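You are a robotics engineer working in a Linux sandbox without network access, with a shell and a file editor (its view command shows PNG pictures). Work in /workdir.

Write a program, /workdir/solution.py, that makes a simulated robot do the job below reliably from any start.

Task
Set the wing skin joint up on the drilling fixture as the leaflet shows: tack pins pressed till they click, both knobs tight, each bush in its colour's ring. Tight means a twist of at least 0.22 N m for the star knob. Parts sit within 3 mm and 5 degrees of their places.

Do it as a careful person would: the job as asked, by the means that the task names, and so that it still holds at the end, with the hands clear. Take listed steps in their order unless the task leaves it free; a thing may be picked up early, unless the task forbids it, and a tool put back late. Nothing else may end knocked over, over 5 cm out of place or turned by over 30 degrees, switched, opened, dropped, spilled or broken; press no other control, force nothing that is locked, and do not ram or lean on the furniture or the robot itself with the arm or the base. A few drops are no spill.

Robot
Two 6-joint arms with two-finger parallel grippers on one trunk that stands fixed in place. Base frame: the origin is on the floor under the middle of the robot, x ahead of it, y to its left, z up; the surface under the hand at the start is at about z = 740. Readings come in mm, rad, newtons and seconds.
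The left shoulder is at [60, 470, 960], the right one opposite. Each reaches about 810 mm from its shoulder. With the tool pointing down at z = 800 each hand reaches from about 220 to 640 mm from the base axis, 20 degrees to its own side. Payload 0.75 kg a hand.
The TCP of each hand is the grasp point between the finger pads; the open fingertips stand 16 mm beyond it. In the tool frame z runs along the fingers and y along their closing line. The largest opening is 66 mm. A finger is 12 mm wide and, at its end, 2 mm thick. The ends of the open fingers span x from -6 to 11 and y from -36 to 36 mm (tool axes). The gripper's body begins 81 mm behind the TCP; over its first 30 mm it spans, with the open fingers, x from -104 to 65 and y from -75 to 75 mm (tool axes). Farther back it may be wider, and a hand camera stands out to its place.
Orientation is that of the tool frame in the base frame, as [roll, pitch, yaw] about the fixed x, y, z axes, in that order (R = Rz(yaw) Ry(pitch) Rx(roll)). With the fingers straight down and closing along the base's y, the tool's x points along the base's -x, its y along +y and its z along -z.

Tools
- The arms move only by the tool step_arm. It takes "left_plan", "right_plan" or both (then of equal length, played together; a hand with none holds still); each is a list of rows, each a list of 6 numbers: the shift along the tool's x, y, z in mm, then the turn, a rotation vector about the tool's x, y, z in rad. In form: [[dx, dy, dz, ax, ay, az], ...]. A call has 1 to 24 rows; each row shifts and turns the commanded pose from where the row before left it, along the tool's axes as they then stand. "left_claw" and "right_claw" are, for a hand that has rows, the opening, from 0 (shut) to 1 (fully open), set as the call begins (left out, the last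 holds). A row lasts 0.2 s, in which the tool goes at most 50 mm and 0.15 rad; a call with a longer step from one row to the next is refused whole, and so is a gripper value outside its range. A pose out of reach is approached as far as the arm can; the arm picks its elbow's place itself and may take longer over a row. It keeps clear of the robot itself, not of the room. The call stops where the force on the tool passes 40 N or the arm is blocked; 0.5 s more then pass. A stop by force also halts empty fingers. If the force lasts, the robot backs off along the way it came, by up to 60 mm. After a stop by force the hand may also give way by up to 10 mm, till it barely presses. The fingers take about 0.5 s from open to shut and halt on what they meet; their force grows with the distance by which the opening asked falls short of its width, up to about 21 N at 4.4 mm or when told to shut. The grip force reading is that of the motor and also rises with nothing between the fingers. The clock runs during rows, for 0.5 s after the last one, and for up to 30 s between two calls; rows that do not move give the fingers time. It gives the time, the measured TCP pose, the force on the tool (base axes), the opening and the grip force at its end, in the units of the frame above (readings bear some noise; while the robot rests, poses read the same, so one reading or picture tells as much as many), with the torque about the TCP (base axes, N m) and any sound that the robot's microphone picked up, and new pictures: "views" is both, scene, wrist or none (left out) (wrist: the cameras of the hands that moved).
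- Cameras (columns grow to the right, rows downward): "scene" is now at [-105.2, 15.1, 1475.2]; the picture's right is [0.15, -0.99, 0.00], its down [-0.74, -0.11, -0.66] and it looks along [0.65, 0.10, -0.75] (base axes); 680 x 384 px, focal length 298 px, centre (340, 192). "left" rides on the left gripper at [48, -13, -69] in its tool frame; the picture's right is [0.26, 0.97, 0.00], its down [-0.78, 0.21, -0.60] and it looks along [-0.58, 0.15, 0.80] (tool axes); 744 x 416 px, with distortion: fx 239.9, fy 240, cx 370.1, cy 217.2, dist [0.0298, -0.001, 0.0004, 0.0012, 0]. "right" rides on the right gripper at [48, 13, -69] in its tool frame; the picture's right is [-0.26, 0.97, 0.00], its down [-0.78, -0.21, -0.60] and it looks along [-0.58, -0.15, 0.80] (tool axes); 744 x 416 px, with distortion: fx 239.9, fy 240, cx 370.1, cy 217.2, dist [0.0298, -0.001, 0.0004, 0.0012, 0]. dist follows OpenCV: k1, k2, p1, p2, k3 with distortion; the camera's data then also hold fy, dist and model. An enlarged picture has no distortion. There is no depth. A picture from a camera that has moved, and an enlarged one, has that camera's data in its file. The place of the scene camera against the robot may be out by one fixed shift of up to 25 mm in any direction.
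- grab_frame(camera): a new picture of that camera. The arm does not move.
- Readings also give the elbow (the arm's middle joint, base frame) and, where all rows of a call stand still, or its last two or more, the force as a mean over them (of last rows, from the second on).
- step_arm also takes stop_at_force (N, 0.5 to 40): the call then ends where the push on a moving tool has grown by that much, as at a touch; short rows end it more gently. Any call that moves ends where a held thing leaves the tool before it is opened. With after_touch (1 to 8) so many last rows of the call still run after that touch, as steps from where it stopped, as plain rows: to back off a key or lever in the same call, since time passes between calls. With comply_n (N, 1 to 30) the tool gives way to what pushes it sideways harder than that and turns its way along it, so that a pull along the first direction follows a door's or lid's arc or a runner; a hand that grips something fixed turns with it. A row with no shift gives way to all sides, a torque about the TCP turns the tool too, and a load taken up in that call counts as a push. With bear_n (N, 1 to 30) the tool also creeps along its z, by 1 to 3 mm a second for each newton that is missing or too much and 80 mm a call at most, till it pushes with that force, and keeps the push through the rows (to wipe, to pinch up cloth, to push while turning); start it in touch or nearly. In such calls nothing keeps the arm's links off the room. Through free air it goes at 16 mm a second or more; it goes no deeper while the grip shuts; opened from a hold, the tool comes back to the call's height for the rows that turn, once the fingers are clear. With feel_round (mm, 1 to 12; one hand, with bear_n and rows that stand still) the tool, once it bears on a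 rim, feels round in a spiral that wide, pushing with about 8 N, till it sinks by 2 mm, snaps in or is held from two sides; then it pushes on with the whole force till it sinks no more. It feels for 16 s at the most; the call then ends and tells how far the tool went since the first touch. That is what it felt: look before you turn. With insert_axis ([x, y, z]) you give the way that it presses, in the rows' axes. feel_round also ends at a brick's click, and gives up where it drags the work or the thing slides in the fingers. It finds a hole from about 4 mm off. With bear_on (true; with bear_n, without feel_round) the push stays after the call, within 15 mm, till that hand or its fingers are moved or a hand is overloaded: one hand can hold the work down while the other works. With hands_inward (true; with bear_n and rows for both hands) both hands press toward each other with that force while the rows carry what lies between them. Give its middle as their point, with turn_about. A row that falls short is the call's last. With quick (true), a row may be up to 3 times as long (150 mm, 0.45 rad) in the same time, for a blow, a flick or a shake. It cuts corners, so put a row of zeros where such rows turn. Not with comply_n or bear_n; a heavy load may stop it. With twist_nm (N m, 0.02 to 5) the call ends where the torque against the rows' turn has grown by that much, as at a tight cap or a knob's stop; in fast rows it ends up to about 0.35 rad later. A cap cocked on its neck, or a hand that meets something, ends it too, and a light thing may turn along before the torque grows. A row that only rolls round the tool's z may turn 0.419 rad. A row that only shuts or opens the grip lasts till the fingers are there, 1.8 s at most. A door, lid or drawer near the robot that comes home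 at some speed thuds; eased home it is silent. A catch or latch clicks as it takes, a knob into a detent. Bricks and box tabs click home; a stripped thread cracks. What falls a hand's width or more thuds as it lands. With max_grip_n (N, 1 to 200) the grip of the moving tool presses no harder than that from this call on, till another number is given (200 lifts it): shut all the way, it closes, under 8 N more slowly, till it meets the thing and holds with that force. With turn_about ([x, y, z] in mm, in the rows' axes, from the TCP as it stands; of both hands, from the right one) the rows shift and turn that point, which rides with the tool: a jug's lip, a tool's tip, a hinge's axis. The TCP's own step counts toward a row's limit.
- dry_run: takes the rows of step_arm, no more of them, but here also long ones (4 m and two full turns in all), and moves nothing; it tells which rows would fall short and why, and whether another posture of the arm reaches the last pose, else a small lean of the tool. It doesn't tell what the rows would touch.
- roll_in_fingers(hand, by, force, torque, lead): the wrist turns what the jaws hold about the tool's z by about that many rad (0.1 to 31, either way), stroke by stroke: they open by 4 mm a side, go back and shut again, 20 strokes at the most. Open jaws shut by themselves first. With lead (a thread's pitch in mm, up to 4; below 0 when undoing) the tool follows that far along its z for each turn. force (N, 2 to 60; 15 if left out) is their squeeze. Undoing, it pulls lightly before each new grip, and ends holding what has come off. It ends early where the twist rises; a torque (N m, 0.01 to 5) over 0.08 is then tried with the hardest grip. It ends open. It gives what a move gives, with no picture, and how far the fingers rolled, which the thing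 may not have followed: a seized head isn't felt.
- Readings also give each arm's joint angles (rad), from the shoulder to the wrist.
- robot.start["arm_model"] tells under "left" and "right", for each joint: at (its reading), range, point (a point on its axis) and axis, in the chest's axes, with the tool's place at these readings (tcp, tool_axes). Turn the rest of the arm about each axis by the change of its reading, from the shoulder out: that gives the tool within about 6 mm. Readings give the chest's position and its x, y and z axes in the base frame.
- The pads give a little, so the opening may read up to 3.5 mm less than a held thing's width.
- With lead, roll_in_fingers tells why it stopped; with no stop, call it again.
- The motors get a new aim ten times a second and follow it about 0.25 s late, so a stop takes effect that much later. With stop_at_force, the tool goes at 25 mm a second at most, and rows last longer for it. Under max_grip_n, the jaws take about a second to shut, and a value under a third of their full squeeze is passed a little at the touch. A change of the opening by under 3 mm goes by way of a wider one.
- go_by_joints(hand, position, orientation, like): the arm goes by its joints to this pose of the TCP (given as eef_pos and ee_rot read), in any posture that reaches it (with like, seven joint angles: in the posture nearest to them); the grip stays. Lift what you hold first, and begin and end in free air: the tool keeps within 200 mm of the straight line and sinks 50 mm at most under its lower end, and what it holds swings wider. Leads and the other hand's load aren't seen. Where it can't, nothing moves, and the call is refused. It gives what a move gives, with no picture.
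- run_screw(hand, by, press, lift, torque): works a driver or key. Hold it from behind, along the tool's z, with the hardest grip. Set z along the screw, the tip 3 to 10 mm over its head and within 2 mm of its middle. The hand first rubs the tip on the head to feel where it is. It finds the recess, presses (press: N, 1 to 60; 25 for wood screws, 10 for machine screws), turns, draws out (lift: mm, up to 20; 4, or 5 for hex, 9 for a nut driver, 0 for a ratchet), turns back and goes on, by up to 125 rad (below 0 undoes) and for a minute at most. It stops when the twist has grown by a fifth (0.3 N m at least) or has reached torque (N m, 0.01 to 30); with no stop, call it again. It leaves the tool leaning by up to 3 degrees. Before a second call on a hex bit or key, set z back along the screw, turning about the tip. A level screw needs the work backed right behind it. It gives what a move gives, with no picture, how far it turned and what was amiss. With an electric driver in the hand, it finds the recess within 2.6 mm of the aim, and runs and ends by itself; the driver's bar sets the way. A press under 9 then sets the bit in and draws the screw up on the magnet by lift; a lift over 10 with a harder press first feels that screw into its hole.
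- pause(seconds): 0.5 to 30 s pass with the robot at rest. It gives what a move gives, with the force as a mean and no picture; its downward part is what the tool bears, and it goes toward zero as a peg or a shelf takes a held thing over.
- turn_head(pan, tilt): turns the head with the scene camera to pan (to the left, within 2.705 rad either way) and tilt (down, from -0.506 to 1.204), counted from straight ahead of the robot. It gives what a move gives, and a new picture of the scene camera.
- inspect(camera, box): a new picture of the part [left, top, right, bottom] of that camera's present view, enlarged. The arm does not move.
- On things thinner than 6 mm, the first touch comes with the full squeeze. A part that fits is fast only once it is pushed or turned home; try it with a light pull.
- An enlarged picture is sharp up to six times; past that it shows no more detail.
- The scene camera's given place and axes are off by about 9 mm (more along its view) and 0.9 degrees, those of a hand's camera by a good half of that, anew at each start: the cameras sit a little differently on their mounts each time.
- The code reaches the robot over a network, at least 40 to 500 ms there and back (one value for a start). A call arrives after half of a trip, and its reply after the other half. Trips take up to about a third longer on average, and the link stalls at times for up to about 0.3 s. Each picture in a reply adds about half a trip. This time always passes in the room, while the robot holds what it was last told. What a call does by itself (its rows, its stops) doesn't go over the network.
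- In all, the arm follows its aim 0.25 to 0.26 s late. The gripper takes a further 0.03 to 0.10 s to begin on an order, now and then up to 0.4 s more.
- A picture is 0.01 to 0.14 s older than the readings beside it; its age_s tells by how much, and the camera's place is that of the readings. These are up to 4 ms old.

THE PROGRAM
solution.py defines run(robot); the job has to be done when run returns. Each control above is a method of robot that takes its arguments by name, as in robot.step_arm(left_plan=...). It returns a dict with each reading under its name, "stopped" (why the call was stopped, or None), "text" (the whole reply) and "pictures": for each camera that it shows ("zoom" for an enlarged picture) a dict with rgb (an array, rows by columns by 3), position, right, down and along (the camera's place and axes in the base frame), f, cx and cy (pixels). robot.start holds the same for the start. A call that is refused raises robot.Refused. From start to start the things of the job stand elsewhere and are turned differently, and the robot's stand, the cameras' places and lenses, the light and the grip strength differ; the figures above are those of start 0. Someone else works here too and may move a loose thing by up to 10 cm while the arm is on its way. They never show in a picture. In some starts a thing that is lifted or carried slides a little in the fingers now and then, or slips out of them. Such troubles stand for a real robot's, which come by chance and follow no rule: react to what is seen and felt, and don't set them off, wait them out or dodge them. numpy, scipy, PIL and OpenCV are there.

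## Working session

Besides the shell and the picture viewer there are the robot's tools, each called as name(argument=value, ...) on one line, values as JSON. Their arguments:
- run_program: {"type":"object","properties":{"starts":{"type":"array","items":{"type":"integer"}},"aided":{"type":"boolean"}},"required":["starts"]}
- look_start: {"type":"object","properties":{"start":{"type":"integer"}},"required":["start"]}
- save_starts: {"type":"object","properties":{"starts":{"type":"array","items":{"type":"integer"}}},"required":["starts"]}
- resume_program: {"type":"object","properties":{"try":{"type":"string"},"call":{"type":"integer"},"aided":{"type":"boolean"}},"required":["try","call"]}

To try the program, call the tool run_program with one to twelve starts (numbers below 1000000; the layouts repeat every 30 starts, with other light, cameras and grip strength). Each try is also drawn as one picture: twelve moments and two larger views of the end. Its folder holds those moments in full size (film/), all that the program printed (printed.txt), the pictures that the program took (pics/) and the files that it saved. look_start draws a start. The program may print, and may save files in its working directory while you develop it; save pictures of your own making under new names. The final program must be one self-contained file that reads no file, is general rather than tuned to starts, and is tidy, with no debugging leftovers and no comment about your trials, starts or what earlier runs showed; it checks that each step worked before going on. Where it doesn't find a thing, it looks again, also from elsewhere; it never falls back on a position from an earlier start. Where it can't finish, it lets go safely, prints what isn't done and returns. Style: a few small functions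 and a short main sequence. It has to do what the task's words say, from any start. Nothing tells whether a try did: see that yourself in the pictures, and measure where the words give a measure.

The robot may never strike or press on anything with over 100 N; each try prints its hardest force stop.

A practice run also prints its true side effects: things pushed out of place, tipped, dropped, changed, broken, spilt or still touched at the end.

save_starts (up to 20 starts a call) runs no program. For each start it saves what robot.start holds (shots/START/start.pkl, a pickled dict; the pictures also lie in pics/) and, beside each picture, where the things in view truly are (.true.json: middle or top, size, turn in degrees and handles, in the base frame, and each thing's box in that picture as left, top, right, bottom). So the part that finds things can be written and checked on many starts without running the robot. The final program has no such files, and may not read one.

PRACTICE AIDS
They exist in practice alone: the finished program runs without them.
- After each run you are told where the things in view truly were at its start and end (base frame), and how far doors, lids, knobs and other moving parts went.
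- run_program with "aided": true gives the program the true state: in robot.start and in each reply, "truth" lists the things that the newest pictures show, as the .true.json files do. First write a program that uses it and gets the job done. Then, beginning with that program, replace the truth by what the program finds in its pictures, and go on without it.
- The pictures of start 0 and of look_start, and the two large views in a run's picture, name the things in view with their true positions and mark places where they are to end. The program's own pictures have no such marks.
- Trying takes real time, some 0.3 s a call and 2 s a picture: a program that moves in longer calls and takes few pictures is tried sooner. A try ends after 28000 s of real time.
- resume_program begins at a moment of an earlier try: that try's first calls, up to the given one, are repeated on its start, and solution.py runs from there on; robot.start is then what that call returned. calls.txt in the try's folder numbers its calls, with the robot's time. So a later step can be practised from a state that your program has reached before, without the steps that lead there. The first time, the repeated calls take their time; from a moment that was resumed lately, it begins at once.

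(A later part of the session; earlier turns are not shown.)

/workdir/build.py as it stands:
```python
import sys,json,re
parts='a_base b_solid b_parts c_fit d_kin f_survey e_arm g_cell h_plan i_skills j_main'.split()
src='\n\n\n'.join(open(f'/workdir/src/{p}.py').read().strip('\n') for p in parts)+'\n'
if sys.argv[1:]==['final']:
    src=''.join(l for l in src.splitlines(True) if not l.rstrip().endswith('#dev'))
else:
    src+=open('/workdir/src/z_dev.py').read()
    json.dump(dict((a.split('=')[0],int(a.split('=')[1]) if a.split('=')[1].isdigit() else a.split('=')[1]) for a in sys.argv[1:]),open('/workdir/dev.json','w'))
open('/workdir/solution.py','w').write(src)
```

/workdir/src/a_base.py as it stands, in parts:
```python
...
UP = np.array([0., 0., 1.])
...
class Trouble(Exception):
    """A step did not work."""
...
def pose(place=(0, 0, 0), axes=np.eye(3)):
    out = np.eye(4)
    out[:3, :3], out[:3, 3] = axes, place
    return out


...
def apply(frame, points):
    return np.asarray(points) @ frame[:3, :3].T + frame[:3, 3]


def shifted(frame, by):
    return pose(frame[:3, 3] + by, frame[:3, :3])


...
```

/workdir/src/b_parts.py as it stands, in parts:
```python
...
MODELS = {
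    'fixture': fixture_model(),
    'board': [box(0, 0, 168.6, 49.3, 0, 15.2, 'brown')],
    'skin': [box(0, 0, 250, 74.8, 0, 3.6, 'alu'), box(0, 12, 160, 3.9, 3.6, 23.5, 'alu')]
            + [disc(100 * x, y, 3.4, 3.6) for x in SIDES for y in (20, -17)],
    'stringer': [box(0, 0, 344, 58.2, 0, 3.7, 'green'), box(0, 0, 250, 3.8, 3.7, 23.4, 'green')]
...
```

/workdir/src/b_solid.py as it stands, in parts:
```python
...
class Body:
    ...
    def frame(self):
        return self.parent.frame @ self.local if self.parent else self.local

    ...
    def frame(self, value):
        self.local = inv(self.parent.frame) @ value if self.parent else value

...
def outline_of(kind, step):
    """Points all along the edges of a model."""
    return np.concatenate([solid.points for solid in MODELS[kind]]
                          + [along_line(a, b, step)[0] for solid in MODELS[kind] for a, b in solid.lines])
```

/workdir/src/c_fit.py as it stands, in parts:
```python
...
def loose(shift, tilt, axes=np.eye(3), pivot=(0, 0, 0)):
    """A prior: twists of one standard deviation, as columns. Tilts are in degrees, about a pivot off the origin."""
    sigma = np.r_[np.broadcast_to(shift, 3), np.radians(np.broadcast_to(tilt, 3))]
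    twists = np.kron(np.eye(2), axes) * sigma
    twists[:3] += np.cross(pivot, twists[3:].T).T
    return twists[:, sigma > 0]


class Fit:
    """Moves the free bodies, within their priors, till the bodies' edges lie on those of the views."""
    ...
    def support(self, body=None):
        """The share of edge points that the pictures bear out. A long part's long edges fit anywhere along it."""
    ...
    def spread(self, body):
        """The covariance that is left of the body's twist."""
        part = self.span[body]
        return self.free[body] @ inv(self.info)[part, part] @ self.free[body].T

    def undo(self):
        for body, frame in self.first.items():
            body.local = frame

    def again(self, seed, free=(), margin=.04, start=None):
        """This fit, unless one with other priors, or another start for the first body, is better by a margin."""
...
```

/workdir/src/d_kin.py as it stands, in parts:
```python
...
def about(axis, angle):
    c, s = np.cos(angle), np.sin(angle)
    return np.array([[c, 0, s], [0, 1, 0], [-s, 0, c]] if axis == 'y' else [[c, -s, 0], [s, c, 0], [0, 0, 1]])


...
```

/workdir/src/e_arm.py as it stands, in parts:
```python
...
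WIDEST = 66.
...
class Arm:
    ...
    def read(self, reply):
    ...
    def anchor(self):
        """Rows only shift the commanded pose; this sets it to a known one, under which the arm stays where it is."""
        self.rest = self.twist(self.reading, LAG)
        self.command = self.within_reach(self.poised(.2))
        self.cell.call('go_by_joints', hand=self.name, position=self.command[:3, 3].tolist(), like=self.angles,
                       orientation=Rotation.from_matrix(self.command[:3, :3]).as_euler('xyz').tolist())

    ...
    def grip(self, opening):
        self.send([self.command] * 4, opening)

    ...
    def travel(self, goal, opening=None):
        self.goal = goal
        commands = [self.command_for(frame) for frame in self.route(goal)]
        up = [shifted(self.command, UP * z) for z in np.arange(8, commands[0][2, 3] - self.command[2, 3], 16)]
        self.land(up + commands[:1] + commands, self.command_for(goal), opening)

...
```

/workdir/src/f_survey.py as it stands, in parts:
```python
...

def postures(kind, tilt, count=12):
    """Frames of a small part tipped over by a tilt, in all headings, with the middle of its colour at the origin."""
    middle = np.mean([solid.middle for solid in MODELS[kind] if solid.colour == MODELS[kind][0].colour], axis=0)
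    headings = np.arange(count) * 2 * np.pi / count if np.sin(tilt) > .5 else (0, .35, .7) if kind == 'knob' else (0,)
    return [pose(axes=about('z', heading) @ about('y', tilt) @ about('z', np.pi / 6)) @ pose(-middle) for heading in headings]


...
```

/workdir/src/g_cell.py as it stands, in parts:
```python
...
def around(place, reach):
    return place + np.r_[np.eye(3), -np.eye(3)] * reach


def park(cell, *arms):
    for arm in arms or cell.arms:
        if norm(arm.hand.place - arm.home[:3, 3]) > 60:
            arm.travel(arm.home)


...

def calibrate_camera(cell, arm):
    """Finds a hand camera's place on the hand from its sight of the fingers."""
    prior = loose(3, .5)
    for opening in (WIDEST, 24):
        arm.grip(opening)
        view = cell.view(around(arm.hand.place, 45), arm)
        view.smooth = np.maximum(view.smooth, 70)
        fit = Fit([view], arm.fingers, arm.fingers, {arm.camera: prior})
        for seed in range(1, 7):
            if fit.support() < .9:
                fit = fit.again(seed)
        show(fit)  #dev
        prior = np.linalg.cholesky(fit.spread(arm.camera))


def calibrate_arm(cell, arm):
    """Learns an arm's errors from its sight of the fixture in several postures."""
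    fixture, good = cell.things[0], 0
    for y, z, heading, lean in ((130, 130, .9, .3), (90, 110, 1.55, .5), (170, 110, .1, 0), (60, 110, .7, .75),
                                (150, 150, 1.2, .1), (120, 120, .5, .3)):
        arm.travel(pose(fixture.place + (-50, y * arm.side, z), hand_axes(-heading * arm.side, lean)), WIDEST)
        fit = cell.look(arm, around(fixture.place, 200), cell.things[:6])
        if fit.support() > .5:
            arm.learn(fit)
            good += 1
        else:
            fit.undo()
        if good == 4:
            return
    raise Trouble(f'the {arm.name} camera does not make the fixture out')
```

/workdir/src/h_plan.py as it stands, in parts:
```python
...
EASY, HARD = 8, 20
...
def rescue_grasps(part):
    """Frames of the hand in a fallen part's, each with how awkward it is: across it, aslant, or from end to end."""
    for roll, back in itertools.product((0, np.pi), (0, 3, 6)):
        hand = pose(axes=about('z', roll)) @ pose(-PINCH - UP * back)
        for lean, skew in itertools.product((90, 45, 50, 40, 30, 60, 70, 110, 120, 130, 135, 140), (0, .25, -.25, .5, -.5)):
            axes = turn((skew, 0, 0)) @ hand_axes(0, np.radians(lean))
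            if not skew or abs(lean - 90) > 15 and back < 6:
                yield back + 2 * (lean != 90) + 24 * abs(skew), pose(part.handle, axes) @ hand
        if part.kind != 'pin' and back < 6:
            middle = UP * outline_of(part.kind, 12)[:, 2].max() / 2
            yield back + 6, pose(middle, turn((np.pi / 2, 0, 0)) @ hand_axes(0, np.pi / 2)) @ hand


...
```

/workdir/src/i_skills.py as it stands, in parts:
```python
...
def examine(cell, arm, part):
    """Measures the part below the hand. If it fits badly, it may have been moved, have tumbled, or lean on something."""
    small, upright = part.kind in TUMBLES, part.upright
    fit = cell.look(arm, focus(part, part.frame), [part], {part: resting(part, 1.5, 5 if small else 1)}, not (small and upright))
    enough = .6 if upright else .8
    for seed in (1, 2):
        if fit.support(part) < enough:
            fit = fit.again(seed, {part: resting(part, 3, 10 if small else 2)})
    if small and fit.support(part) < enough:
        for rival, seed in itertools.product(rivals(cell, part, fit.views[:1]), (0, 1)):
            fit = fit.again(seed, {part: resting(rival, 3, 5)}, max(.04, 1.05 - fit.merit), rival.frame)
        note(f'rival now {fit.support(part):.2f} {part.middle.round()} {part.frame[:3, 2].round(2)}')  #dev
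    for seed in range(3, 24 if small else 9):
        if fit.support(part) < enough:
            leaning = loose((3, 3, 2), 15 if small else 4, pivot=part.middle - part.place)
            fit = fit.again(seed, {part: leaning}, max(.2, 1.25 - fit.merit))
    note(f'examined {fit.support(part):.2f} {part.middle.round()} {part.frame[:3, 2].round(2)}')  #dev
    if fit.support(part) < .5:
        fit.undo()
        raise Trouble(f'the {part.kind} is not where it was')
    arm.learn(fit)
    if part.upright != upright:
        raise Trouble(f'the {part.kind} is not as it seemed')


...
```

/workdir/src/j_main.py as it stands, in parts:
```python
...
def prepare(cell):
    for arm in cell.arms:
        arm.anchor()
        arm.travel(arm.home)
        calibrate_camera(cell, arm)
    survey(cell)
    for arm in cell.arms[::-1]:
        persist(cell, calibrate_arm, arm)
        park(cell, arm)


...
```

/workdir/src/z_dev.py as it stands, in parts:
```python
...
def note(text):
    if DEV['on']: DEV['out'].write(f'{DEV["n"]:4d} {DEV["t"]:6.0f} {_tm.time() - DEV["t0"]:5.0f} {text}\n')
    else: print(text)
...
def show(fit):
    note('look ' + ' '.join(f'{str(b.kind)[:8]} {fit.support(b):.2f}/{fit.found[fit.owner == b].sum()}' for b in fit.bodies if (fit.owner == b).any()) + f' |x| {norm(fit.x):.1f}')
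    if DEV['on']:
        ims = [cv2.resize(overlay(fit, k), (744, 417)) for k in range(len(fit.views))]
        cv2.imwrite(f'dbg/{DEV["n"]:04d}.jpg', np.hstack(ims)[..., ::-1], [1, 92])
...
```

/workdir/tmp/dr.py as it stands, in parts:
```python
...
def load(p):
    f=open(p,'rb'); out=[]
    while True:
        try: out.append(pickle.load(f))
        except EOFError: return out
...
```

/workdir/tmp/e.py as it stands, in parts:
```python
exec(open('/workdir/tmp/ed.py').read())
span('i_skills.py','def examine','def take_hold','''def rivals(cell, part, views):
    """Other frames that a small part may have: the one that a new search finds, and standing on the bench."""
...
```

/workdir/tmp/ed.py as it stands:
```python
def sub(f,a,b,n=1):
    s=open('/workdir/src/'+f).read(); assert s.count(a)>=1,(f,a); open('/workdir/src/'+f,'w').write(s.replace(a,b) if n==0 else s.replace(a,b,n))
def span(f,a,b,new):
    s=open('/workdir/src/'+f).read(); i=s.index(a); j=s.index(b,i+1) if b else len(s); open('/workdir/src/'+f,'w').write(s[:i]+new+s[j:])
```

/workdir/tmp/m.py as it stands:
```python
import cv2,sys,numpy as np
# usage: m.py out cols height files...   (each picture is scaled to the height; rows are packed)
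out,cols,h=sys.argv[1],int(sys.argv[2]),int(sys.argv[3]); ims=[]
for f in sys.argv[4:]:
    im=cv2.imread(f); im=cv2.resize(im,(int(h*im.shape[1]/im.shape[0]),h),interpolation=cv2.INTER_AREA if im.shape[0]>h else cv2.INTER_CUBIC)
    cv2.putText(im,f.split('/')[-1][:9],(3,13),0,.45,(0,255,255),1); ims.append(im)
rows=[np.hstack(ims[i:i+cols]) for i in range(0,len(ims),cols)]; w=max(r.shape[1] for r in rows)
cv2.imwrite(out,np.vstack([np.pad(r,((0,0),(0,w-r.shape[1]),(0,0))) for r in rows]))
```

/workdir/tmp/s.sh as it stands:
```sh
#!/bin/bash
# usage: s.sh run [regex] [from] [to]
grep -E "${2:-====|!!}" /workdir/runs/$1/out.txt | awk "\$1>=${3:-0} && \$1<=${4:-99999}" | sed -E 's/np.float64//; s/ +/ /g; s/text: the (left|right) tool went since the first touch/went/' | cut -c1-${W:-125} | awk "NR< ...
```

```bash
cd /workdir; for r in runs/02[7-9]* runs/03*; do grep -m8 "look fixture" $r/out.txt | awk -v r=$r 'BEGIN{printf "%s ",r} {printf "%s(%s) ", substr($6,1,4), $NF} END{print ""}'; done 2>/dev/null | grep "(" | cut -c6-; python - <<'EOF'
import json,glob,pickle,numpy as np
for st in list(range(20))+list(range(30,50)):
    T=json.load(open(f'/workdir/shots/{st}/pics/000_scene.true.json'))
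    T=T if isinstance(T,list) else T.get('things',T)
    if st==0: print(T[0] if isinstance(T,list) else list(T)[:5])
    f=[t for t in T if 'fixture' in t['name']][0]
    print(st,f.get('middle',f.get('top')),end='; ')
EOF
```

```text
027_start0 0.85(1.6) 0.89(0.3) 0.80(0.7) 0.89(0.4) 0.86(2.3) 0.89(1.0) 0.87(1.1) 0.89(2.9) 
027_start1 0.86(1.1) 0.88(0.8) 0.83(0.8) 0.92(1.0) 0.86(1.6) 0.90(1.4) 0.85(1.1) 0.91(1.5) 
027_start3 0.85(1.0) 0.91(1.1) 0.79(1.1) 0.92(1.0) 0.86(0.8) 0.87(0.8) 0.84(0.8) 0.87(0.9) 
027_start4 0.88(2.4) 0.90(0.9) 0.85(0.6) 0.89(1.8) 0.86(1.2) 0.88(1.2) 0.85(0.9) 0.91(1.0) 
028_start10 0.84(2.4) 0.91(1.3) 0.82(1.3) 0.93(1.2) 0.88(1.2) 0.88(0.7) 0.86(1.1) 0.90(1.0) 
028_start6 0.86(1.2) 0.88(0.9) 0.77(1.1) 0.90(2.0) 0.89(1.5) 0.90(1.3) 0.88(1.3) 0.88(1.4) 
028_start7 0.85(1.8) 0.89(1.1) 0.80(0.8) 0.88(1.0) 0.84(1.4) 0.90(0.7) 0.86(0.4) 0.86(0.7) 
028_start9 0.80(1.7) 0.85(1.0) 0.81(1.0) 0.86(1.4) 0.83(2.0) 0.87(1.3) 0.85(1.1) 0.86(0.9) 
029_start11 0.87(0.4) 0.89(0.6) 0.80(0.9) 0.90(0.9) 0.84(1.4) 0.87(0.8) 0.81(0.9) 0.85(0.6) 
029_start12 0.83(2.0) 0.89(1.6) 0.79(0.7) 0.89(1.3) 0.87(1.3) 0.90(0.9) 0.88(0.5) 0.86(5.0) 
029_start13 0.83(1.4) 0.88(0.7) 0.83(0.6) 0.94(1.1) 0.89(1.8) 0.88(0.8) 0.88(1.1) 0.86(1.1) 
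029_start16 0.88(1.1) 0.91(0.7) 0.82(0.8) 0.94(1.0) 0.87(1.3) 0.90(0.8) 0.88(0.7) 0.91(1.1) 
031_start10 0.87(2.4) 0.91(1.5) 0.84(1.2) 0.91(1.2) 0.88(1.2) 0.89(0.9) 0.87(1.2) 0.90(1.4) 
031_start12 0.82(1.9) 0.89(1.7) 0.78(0.8) 0.89(0.9) 0.86(1.3) 0.91(0.9) 0.88(0.8) 0.86(4.8) 
031_start13 0.83(1.4) 0.89(0.7) 0.84(0.7) 0.93(1.0) 0.88(1.8) 0.89(0.8) 0.87(1.5) 0.89(0.9) 
031_start16 0.88(1.1) 0.91(0.7) 0.83(0.9) 0.94(0.8) 0.87(1.2) 0.90(0.9) 0.89(1.0) 0.91(1.0) 
034_start0 0.86(1.6) 0.89(0.3) 0.80(0.6) 0.89(0.3) 0.87(2.2) 0.88(1.1) 0.88(0.9) 0.90(2.3) 
034_start1 0.85(1.2) 0.90(0.8) 0.85(0.6) 0.92(1.4) 0.87(1.6) 0.91(1.4) 0.86(1.1) 0.90(1.3) 
034_start10 0.86(2.4) 0.90(1.5) 0.85(1.3) 0.92(1.1) 0.87(1.3) 0.88(0.7) 0.85(1.2) 0.91(1.1) 
034_start2 0.84(1.2) 0.89(0.9) 0.81(0.9) 0.93(1.0) 0.88(1.2) 0.90(0.7) 0.87(0.4) 0.91(1.0) 
036_start10 0.87(2.4) 0.91(1.4) 0.84(1.4) 0.93(1.3) 0.89(1.2) 0.88(0.8) 0.86(0.8) 0.90(1.0) 
036_start3 0.86(1.0) 0.91(1.1) 0.80(0.3) 0.91(0.7) 0.86(0.8) 0.87(0.8) 0.83(0.7) 0.87(0.9) 
036_start4 0.85(2.4) 0.89(1.1) 0.83(0.9) 0.89(1.9) 0.85(1.2) 0.88(1.0) 0.86(0.6) 0.88(0.9) 
036_start5 0.86(0.9) 0.91(0.5) 0.82(0.6) 0.94(1.0) 0.87(1.9) 0.90(0.8) 0.86(0.9) 0.89(1.0) 
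037_start3 0.86(0.9) 0.90(1.2) 0.81(0.8) 0.91(0.7) 0.85(0.8) 0.87(0.9) 0.84(0.8) 0.87(0.7) 
037_start6 0.84(1.2) 0.88(1.1) 0.79(0.8) 0.90(1.7) 0.90(1.5) 0.89(1.1) 0.88(1.2) 0.91(1.4) 
037_start7 0.85(1.8) 0.88(1.0) 0.77(0.9) 0.87(1.0) 0.84(1.4) 0.90(0.5) 0.86(0.9) 0.87(0.5) 
037_start8 0.88(1.3) 0.89(1.1) 0.85(0.6) 0.93(1.3) 0.88(1.6) 0.90(3.6) 0.85(1.4) 0.90(2.1) 
{'name': 'backing board', 'centre': [307.0, 333.0, 748.0], 'size': [169.0, 50.0, 16.0], 'yaw': -81.0, 'tilt': 0, 'foot_top_z': [740.0, 756.0], 'box': [225, 231, 287, 248]}Traceback (most recent call last):
  File "<stdin>", line 6, in <module>
IndexError: list index out of range
```

```bash
cd /workdir; python - <<'EOF'
exec(open('/workdir/tmp/ed.py').read())
span('g_cell.py','def calibrate_camera','def calibrate_arm','''def calibrate_camera(cell, arm):
    """Finds a hand camera's place on the hand from two sights of the fingers, against another background if need be."""
    arm.travel(arm.home, WIDEST)
    prior, good = loose((4.5, 4.5, 8), .5, arm.camera.frame[:3, :3]), 0
    for tries, opening in enumerate((WIDEST, 24) * 4):
        arm.grip(opening)
        view = cell.view(around(arm.hand.place, 45), arm)
        view.smooth = np.maximum(view.smooth, 70)
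        fit = Fit([view], arm.fingers, arm.fingers, {arm.camera: prior})
        for seed in range(1, 12):
            if fit.support() < .88:
                fit = fit.again(seed)
        show(fit)  #dev
        if fit.support() > .7:
            prior, good = np.linalg.cholesky(fit.spread(arm.camera)), good + 1
        else:
            fit.undo()
            arm.travel(shifted(arm.home, (20 + 15 * tries, (-70 - 20 * tries) * arm.side, 0)))
        if good == 2:
            return park(cell, arm)
    raise Trouble(f'the {arm.name} camera does not make the fingers out')


''')
sub('j_main.py','''        arm.anchor()
        arm.travel(arm.home)
''','''        arm.anchor()
''')
sub('g_cell.py','''cell.things[:6])
        if fit.support() > .5:''','''cell.things[:6])
        for seed in range(1, 5):
            if fit.support() < .65:
                fit = fit.again(seed, {arm.hand: 1.5 * arm.prior()}, .15)
        if fit.support() > .55:''')
EOF
cat tmp/ed.py; sed -n '/def calibrate_camera/,$p' src/g_cell.py | head -30;  N=70 W=150 bash tmp/s.sh 037_start6 '====|!!|find|examined|rival|direct' 0 3000 | grep -v "maybe\|check" | sed -n 1,200p | tail -75 | head -60
```

```text
def sub(f,a,b,n=1):
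    s=open('/workdir/src/'+f).read(); assert s.count(a)>=1,(f,a); open('/workdir/src/'+f,'w').write(s.replace(a,b) if n==0 else s.replace(a,b,n))
def span(f,a,b,new):
    s=open('/workdir/src/'+f).read(); i=s.index(a); j=s.index(b,i+1) if b else len(s); open('/workdir/src/'+f,'w').write(s[:i]+new+s[j:])
def calibrate_camera(cell, arm):
    """Finds a hand camera's place on the hand from two sights of the fingers, against another background if need be."""
    arm.travel(arm.home, WIDEST)
    prior, good = loose((4.5, 4.5, 8), .5, arm.camera.frame[:3, :3]), 0
    for tries, opening in enumerate((WIDEST, 24) * 4):
        arm.grip(opening)
        view = cell.view(around(arm.hand.place, 45), arm)
        view.smooth = np.maximum(view.smooth, 70)
        fit = Fit([view], arm.fingers, arm.fingers, {arm.camera: prior})
        for seed in range(1, 12):
            if fit.support() < .88:
                fit = fit.again(seed)
        show(fit)  #dev
        if fit.support() > .7:
            prior, good = np.linalg.cholesky(fit.spread(arm.camera)), good + 1
        else:
            fit.undo()
            arm.travel(shifted(arm.home, (20 + 15 * tries, (-70 - 20 * tries) * arm.side, 0)))
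        if good == 2:
            return park(cell, arm)
    raise Trouble(f'the {arm.name} camera does not make the fingers out')


def calibrate_arm(cell, arm):
    """Learns an arm's errors from its sight of the fixture in several postures."""
    fixture, good = cell.things[0], 0
    for y, z, heading, lean in ((130, 130, .9, .3), (90, 110, 1.55, .5), (170, 110, .1, 0), (60, 110, .7, .75),
                                (150, 150, 1.2, .1), (120, 120, .5, .3)):
        arm.travel(pose(fixture.place + (-50, y * arm.side, z), hand_axes(-heading * arm.side, lean)), WIDEST)
        fit = cell.look(arm, around(fixture.place, 200), cell.things[:6])
 18 32 30 find fixture 0.61 (array([488.7, -63.7, 761.4]), array([0., 0., 1.]))
 18 32 32 find jig 0.85 (array([ 459.8, -312. , 750. ]), array([0., 0., 1.]))
 18 32 33 find stringer 0.97 (array([369.3, -34.6, 745.3]), array([0., 0., 1.]))
 18 32 34 find board 0.98 (array([304.2, 278. , 747.6]), array([0., 0., 1.]))
 18 32 35 find skin 0.97 (array([493.7, 232.7, 745.1]), array([0., 0., 1.]))
 18 32 37 find skin 0.96 (array([686.4, 378.9, 745.1]), array([0., 0., 1.]))
 18 32 38 find block 0.90 (array([ 581. , -438.3, 767.4]), array([0., 0., 1.]))
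 18 32 40 find leaflet 0.67 (array([759.1, -22.8, 870. ]), array([0., 0., 1.]))
 18 32 40 find pin 0.58 (array([ 488.6, -467.6, 786.9]), array([-0.01, 0. , 1. ]))
 18 32 40 find pin 0.68 (array([ 486.1, -417.4, 786.6]), array([-0., -0., 1.]))
 18 32 40 find pin 0.56 (array([ 534.9, -465.4, 787. ]), array([-0.01, 0.01, 1. ]))
 18 32 40 find pin 0.63 (array([ 532.1, -415.3, 786.7]), array([-0. , -0.01, 1. ]))
 18 32 42 find knob 0.67 (array([528. , 147.1, 755.4]), array([0., 0., 1.]))
 18 32 43 find knob 0.66 (array([ 412.6, -465.5, 755.4]), array([0., 0., 1.]))
 18 32 44 find spacer 0.83 (array([ 285.8, -223.1, 752. ]), array([0., 0., 1.]))
 18 32 44 find spacer 0.66 (array([ 421.5, -599.2, 752. ]), array([0., 0., 1.]))
 18 32 45 find blue 0.85 (array([ 409. , -403.1, 770.7]), array([0., 0., 1.]))
 18 32 45 find blue 0.57 (array([ 582.3, -517.6, 770.7]), array([0., 0., 1.]))
 18 32 46 find yellow 0.72 (array([ 348.7, -475.7, 770.7]), array([0., 0., 1.]))
 18 32 46 find yellow 0.56 (array([ 717.9, -279.1, 770.7]), array([0., 0., 1.]))
 18 32 46 find white 0.80 (array([ 610.7, -133.9, 770.7]), array([0., 0., 1.]))
 18 32 47 find white 0.62 (array([ 605.6, -564. , 770.7]), array([0., 0., 1.]))
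 47 149 150 direct 42.8 stop-over 41.9 least 1.1
 47 149 151 ==== stringer [368. -35. 740.] -> [464. 480. 740.] cost 1.0 ('left', (15.0), np.float64(20.0))
 51 183 167 examined 0.91 [368. -34. 745.] [0. 0. 1.]
 68 224 201 direct 42.0 stop-over 1.7 least 1.1
 68 224 201 ==== board [303. 278. 740.] -> [339. 0. 740.] cost 0.4 ('left', (1.0), np.float64(66.0))
 72 235 208 examined 0.99 [303. 279. 748.] [0. 0. 1.]
 88 271 234 ==== board [338. 1. 740.] -> [504. -60. 752.] cost 1.3 ('right', (20.0), np.float64(66.0))
 94 293 249 examined 1.00 [337. -0. 748.] [0. 0. 1.]
 115 336 288 direct 66.8 stop-over 6.9 least 4.9
 115 336 288 ==== skin [493. 229. 740.] -> [339. 0. 740.] cost 0.2 ('left', (5.0), np.float64(20.0))
 121 360 304 examined 0.93 [493. 233. 745.] [0. 0. 1.]
 138 400 341 ==== skin [339. 0. 740.] -> [542. -59. 768.] cost 6.6 ('right', (35.0), np.float64(20.0))
 144 424 359 examined 0.97 [343. 1. 745.] [0. 0. 1.]
 176 506 452 ==== skin [684. 382. 740.] -> [466. -60. 768.] cost 5.4 ('left', (35.0), np.float64(20.0))
 182 529 472 examined 0.92 [685. 379. 745.] [0. 0. 1.]
 207 588 543 direct inf stop-over 1.7 least 1.1
 207 588 543 ==== stringer [464. 479. 740.] -> [339. 0. 740.] cost 0.2 ('left', (1.0), np.float64(20.0))
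 211 601 555 examined 0.90 [465. 479. 745.] [0. 0. 1.]
 227 637 596 ==== stringer [337. -1. 740.] -> [504. -60. 772.] cost 1.5 ('right', (20.0), np.float64(20.0))
 233 660 614 examined 0.84 [337. 0. 745.] [0. 0. 1.]
 266 741 717 ==== pin [ 532. -415. 754.] -> [523. 41. 758.] cost 4.3 ('right', (40.0), np.float64(28.8))
 270 760 732 examined 0.90 [ 532. -416. 786.] [-0. 0.01 1. ]
 280 787 756 !! dev drop pin at [ 531. -431. 798.]
 290 808 784 find pin 0.69 (array([ 490.7, -385. , 745.9]), array([ 1. , -0.08, 0.01]))
 290 808 785 !! the fallen pin cannot be grasped
 293 808 793 !! the fallen pin cannot be grasped
 296 808 801 !! the fallen pin cannot be grasped
 299 808 810 !! the fallen pin cannot be grasped
 302 808 819 !! the fallen pin cannot be grasped
 305 808 827 !! the fallen pin cannot be grasped
 308 808 835 !! the fallen pin cannot be grasped
 311 808 841 !! GAVE UP
 311 808 842 !! the fallen pin cannot be grasped
 314 808 850 !! the fallen pin cannot be grasped
 317 808 859 !! the fallen pin cannot be grasped
 320 808 868 !! the fallen pin cannot be grasped
 323 808 878 !! the fallen pin cannot be grasped
 326 808 888 !! the fallen pin cannot be grasped
```

```bash
cd /workdir; python - <<'EOF'
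exec(open('/workdir/tmp/ed.py').read())
sub('g_cell.py','''                fit = fit.again(seed, {arm.hand: 1.5 * arm.prior()}, .15)''','''                fit = fit.again(seed)''')
sub('g_cell.py','''        else:
            fit.undo()
        if good == 4:''','''        else:
            fit.undo()
            arm.doubt *= 1.5
        if good == 4:''')
EOF
cat tmp/t3.py; ls runs/037_start6/state*; N=70 W=150 bash tmp/s.sh 037_start6 '====|!!|find|examined|rival|direct' 380 3000 | grep -v "maybe\|check" | grep -A40 "dev drop white"
```

```text
exec(open('/workdir/tmp/base.py').read())
def carry(cell,part,seat):
    c,arm,g,o=plan(cell,part,seat); h=part.frame@g
    print(f'   carry {part.kind} {part.middle.round()} {part.frame[:3,2].round(1)} -> {seat.frame[:3,3].round()} {seat.frame[:3,2].round(1)} cost {c:.1f} {arm.name} hand z {h[:3,2].round(2)} along {abs(g[2,1]):.2f} open {o:.0f} {time.time()-t:.0f}s'); part.frame=seat.frame
for f in sys.argv[1:]:
    cell=pickle.load(open('/workdir/runs/'+f,'rb'))
    for part in [p for p in cell.things if not p.upright]:
        print(f,part.kind,part.middle.round(),part.frame[:3,2].round(2)); t=time.time()
        try:
            for _ in range(3):
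                if not part.upright: stand_up(cell,part)
        except Trouble as e: print('   !!',e,f'{time.time()-t:.0f}s')
runs/037_start6/state0047_0.pkl
runs/037_start6/state0047_19.pkl
runs/037_start6/state0115_18.pkl
runs/037_start6/state0176_17.pkl
runs/037_start6/state0207_16.pkl
runs/037_start6/state0266_15.pkl
runs/037_start6/state0311_14.pkl
runs/037_start6/state0335_13.pkl
runs/037_start6/state0359_12.pkl
runs/037_start6/state0383_11.pkl
runs/037_start6/state0430_10.pkl
runs/037_start6/state0496_9.pkl
runs/037_start6/state0534_8.pkl
runs/037_start6/state0640_7.pkl
runs/037_start6/state0752_6.pkl
runs/037_start6/state0797_5.pkl
runs/037_start6/state0821_4.pkl
runs/037_start6/state0919_3.pkl
runs/037_start6/state0943_2.pkl
runs/037_start6/state1065_1.pkl
 956 2719 2853 !! dev drop white at [466. -75. 850.]
 970 2736 2888 find white 0.33 (array([457.2, -85.3, 801.6]), array([ 0.49, -0.86, 0.1 ]))
 970 2736 2895 ==== white [442. -59. 798.] -> [314. -25. 747.] cost 14.0 ('right', (90.0), np.float64(51.04))
 975 2765 2919 rival now 0.29 [458. -86. 802.] [ 0.49 -0.87 0.07]
 975 2765 2922 examined 0.29 [458. -86. 802.] [ 0.49 -0.87 0.07]
 975 2765 2922 !! the white is not where it was
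 983 2793 2947 ==== white [442. -59. 798.] -> [314. -25. 747.] cost 12.8 ('right', (90.0), np.float64(51.04))
 988 2816 2962 rival now 0.31 [455. -86. 801.] [ 0.53 -0.84 0.12]
 988 2816 2965 examined 0.31 [455. -86. 801.] [ 0.53 -0.84 0.12]
 988 2816 2965 !! the white is not where it was
 997 2843 2989 ==== white [442. -59. 798.] -> [314. -25. 747.] cost 15.9 ('right', (90.0), np.float64(51.04))
1003 2862 3007 rival now 0.28 [455. -86. 803.] [ 0.44 -0.9 0.09]
1003 2862 3009 examined 0.28 [455. -86. 803.] [ 0.44 -0.9 0.09]
1003 2862 3009 !! the white is not where it was
1011 2889 3033 ==== white [442. -59. 798.] -> [314. -25. 747.] cost 16.2 ('right', (90.0), np.float64(51.04))
1016 2913 3045 rival now 0.24 [458. -84. 802.] [ 0.48 -0.87 0.11]
1016 2913 3048 examined 0.24 [458. -84. 802.] [ 0.48 -0.87 0.11]
1016 2913 3048 !! the white is not where it was
```

```bash
cd /workdir; python tmp/m.py tmp/o.jpg 1 420 runs/037_start6/dbg/0975.jpg runs/037_start6/dbg/0988.jpg; grep -A12 "^ 970" runs/037_start6/out.txt | grep "maybe" | head -30
```

```text
 970   2736  2888   maybe 0.01 [447. -66. 800.] [-0.6   0.8   0.09]
 970   2736  2888   maybe 0.05 [439. -56. 799.] [ 0.12 -0.99  0.08]
 970   2736  2888   maybe -0.04 [441. -68. 798.] [0.54 0.84 0.09]
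 970   2736  2888   maybe -0.05 [441. -62. 800.] [ 0.83 -0.56  0.08]
 970   2736  2888   maybe -0.03 [446. -69. 803.] [ 0.    0.02 -1.  ]
 970   2736  2888   maybe -0.05 [441. -67. 802.] [ 0.01 -0.    1.  ]
 970   2736  2888   maybe -0.06 [448. -59. 800.] [-0.88 -0.47  0.06]
 974   2765  2909   maybe -0.01 [834. 301. 750.] [-0.59  0.8   0.1 ]
 974   2765  2909   maybe -0.04 [832. 310. 750.] [ 0.01 -1.    0.09]
 974   2765  2909   maybe 0.01 [830. 309. 750.] [ 0.54 -0.84  0.09]
 974   2765  2909   maybe -0.05 [825. 310. 750.] [ 0.87 -0.49  0.09]
 974   2765  2909   maybe -0.05 [835. 305. 750.] [-0.87  0.49  0.09]
 974   2765  2910   maybe -0.08 [830. 302. 750.] [-0.    1.    0.09]
 974   2765  2910   maybe -0.06 [824. 309. 750.] [1.   0.02 0.09]
 974   2765  2910   maybe -0.06 [828. 303. 750.] [0.76 0.64 0.09]
 974   2765  2910   maybe -0.08 [827. 303. 750.] [0.5  0.86 0.09]
 974   2765  2910   maybe -0.05 [836. 309. 750.] [-0.46 -0.88  0.09]
 974   2765  2910   maybe -0.06 [834. 309. 750.] [-1.    0.01  0.09][ WARN:0@0.108] global loadsave.cpp:275 findDecoder imread_('runs/037_start6/dbg/0975.jpg'): can't open/read file: check file path/integrity
Traceback (most recent call last):
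  File "/workdir/tmp/m.py", line 5, in <module>
    im=cv2.imread(f); im=cv2.resize(im,(int(h*im.shape[1]/im.shape[0]),h),interpolation=cv2.INTER_AREA if im.shape[0]>h else cv2.INTER_CUBIC)
                                              ^^^^^^^^
AttributeError: 'NoneType' object has no attribute 'shape'
```

View /workdir/tmp/o.jpg

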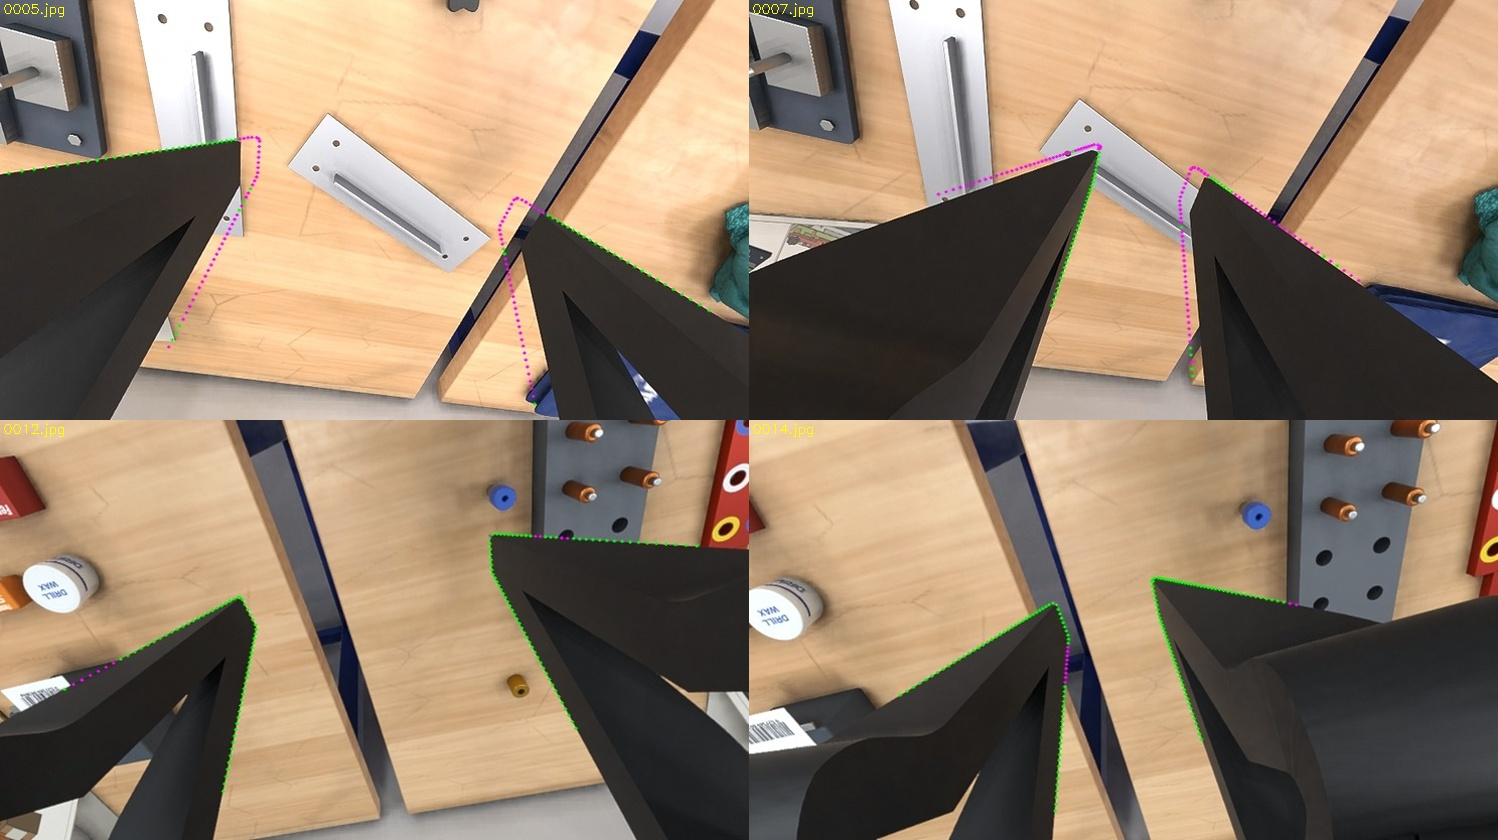

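```bash
cd /workdir; ls runs/037_start6/dbg | grep "^09[6-9].*jpg"; python tmp/m.py tmp/o.jpg 1 420 runs/037_start6/dbg/0974.jpg runs/037_start6/dbg/0987.jpg
```

```text
0974.jpg
0988.jpg[ WARN:0@0.078] global loadsave.cpp:275 findDecoder imread_('runs/037_start6/dbg/0987.jpg'): can't open/read file: check file path/integrity
Traceback (most recent call last):
  File "/workdir/tmp/m.py", line 5, in <module>
    im=cv2.imread(f); im=cv2.resize(im,(int(h*im.shape[1]/im.shape[0]),h),interpolation=cv2.INTER_AREA if im.shape[0]>h else cv2.INTER_CUBIC)
                                              ^^^^^^^^
AttributeError: 'NoneType' object has no attribute 'shape'
```

View /workdir/tmp/o.jpg

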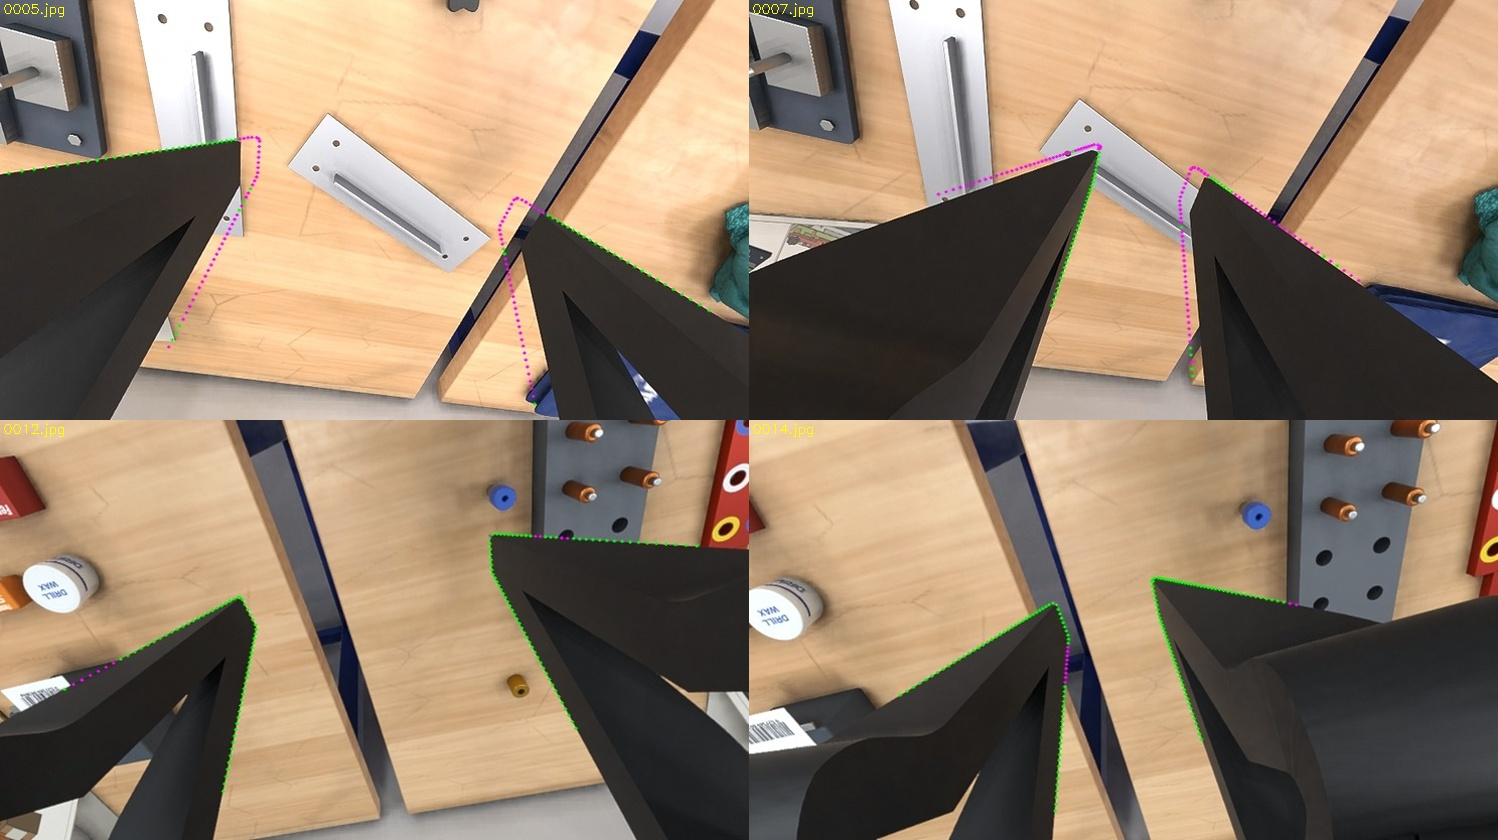

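View /workdir/runs/037_start6/dbg/0974.jpg

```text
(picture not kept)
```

```bash
cd /workdir; python - <<'EOF'
exec(open('/workdir/tmp/ed.py').read())
sub('f_survey.py','''def postures(kind, tilt, count=12):
    """Frames of a small part tipped over by a tilt, in all headings, with the middle of its colour at the origin."""
    middle = np.mean([solid.middle for solid in MODELS[kind] if solid.colour == MODELS[kind][0].colour], axis=0)
''','''def heart(kind):
    """The middle of what has a model's main colour."""
    return np.mean([solid.middle for solid in MODELS[kind] if solid.colour == MODELS[kind][0].colour], axis=0)


def postures(kind, tilt, count=12):
    """Frames of a small part tipped over by a tilt, in all headings, with its heart at the origin."""
''')
sub('f_survey.py','''about('z', np.pi / 6)) @ pose(-middle) for heading in headings]''','''about('z', np.pi / 6)) @ pose(-heart(kind))
            for heading in headings]''')
span('i_skills.py','''    for seed in range(3, 24 if small else 9):''','''    note(f'examined''','''    starts = [part.frame] * 8 + [shifted(posture, apply(part.frame, heart(part.kind)))
                                 for tilt in (.55, 1.05, 2.2) for posture in postures(part.kind, tilt, 8)] * small
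    for seed, start in enumerate(starts):
        if fit.support(part) < enough:
            leaning = loose((3, 3, 3 if small else 2), 15 if small else 4, pivot=start[:3, :3] @ heart(part.kind))
            fit = fit.again(seed * (seed < 8), {part: leaning}, max(.2, 1.25 - fit.merit), start)
''')
sub('h_plan.py','''        if part.kind != 'pin' and back < 6:
            middle = UP * outline_of(part.kind, 12)[:, 2].max() / 2
            yield back + 6, pose''','''        if back < 6:
            middle = UP * outline_of(part.kind, 12)[:, 2].max() / 2
            yield back + 6 + HARD * (part.kind == 'pin'), pose''')
EOF
python build.py; cat tmp/t2.py; OMP_NUM_THREADS=1 python tmp/t2.py 037_start6:974 037_start6:988 | grep -v maybe; OMP_NUM_THREADS=1 python tmp/t3.py 037_start6/state0311_14.pkl
```

```text
exec(open('/workdir/tmp/base.py').read())
show=lambda f:0
for run,n in [a.split(':') for a in sys.argv[1:]]:
    cell,views,bodies,free=snap(run if '_' in run else '036_start'+run,int(n)); part=bodies[0]; arm=next(a for a in cell.arms if a.hand in free)
    cell.look=lambda arm,points,bodies,free=(),from_head=False: Fit(views,bodies,cell.scene(),{arm.hand:arm.prior(),**dict(free)})
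    cell.view=lambda *a: views[0]
    out=[]; note=lambda t: out.append(t) if 'maybe' not in t else 0
    arm.learn=lambda fit: out.append(f'OK {fit.support(part):.2f}')
    t=time.time(); m=part.middle
    try: examine(cell,arm,part)
    except Trouble as e: out.append(f'!! {e}')
    print(run,n,part.kind,m.round(),'->',part.middle.round(),part.frame[:3,2].round(2),*out,f'{time.time()-t:.0f}s')
037_start6 974 white [457. -85. 802.] -> [459. -87. 801.] [-0.32 -0.46  0.83] rival now 0.33 [456. -85. 803.] [ 0.62 -0.78  0.1 ] examined 0.91 [459. -87. 801.] [-0.32 -0.46  0.83] OK 0.91 9s
037_start6 988 white [457. -85. 802.] -> [460. -86. 800.] [-0.32 -0.47  0.82] rival now 0.30 [455. -86. 801.] [ 0.53 -0.84  0.12] examined 0.76 [460. -86. 800.] [-0.32 -0.47  0.82] OK 0.76 7s
037_start6/state0311_14.pkl pin [ 491. -385.  746.] [ 1.   -0.08  0.01]
   carry pin [ 491. -385.  746.] [ 1.  -0.1  0. ] -> [339.  35. 746.] [-0. -1.  0.] cost 40.4 right hand z [-0.03 -0.5  -0.87] along 1.00 open 66 11s
   carry pin [339.   2. 746.] [-0. -1.  0.] -> [ 286. -223.  746.] [0. 0. 1.] cost 7.0 right hand z [-0.    0.64 -0.77] along 0.00 open 29 13s
```

```bash
cd /workdir; mkdir -p old/v8; cp -r src old/v8/; python build.py; cat dev.json
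```

```text
{}
```

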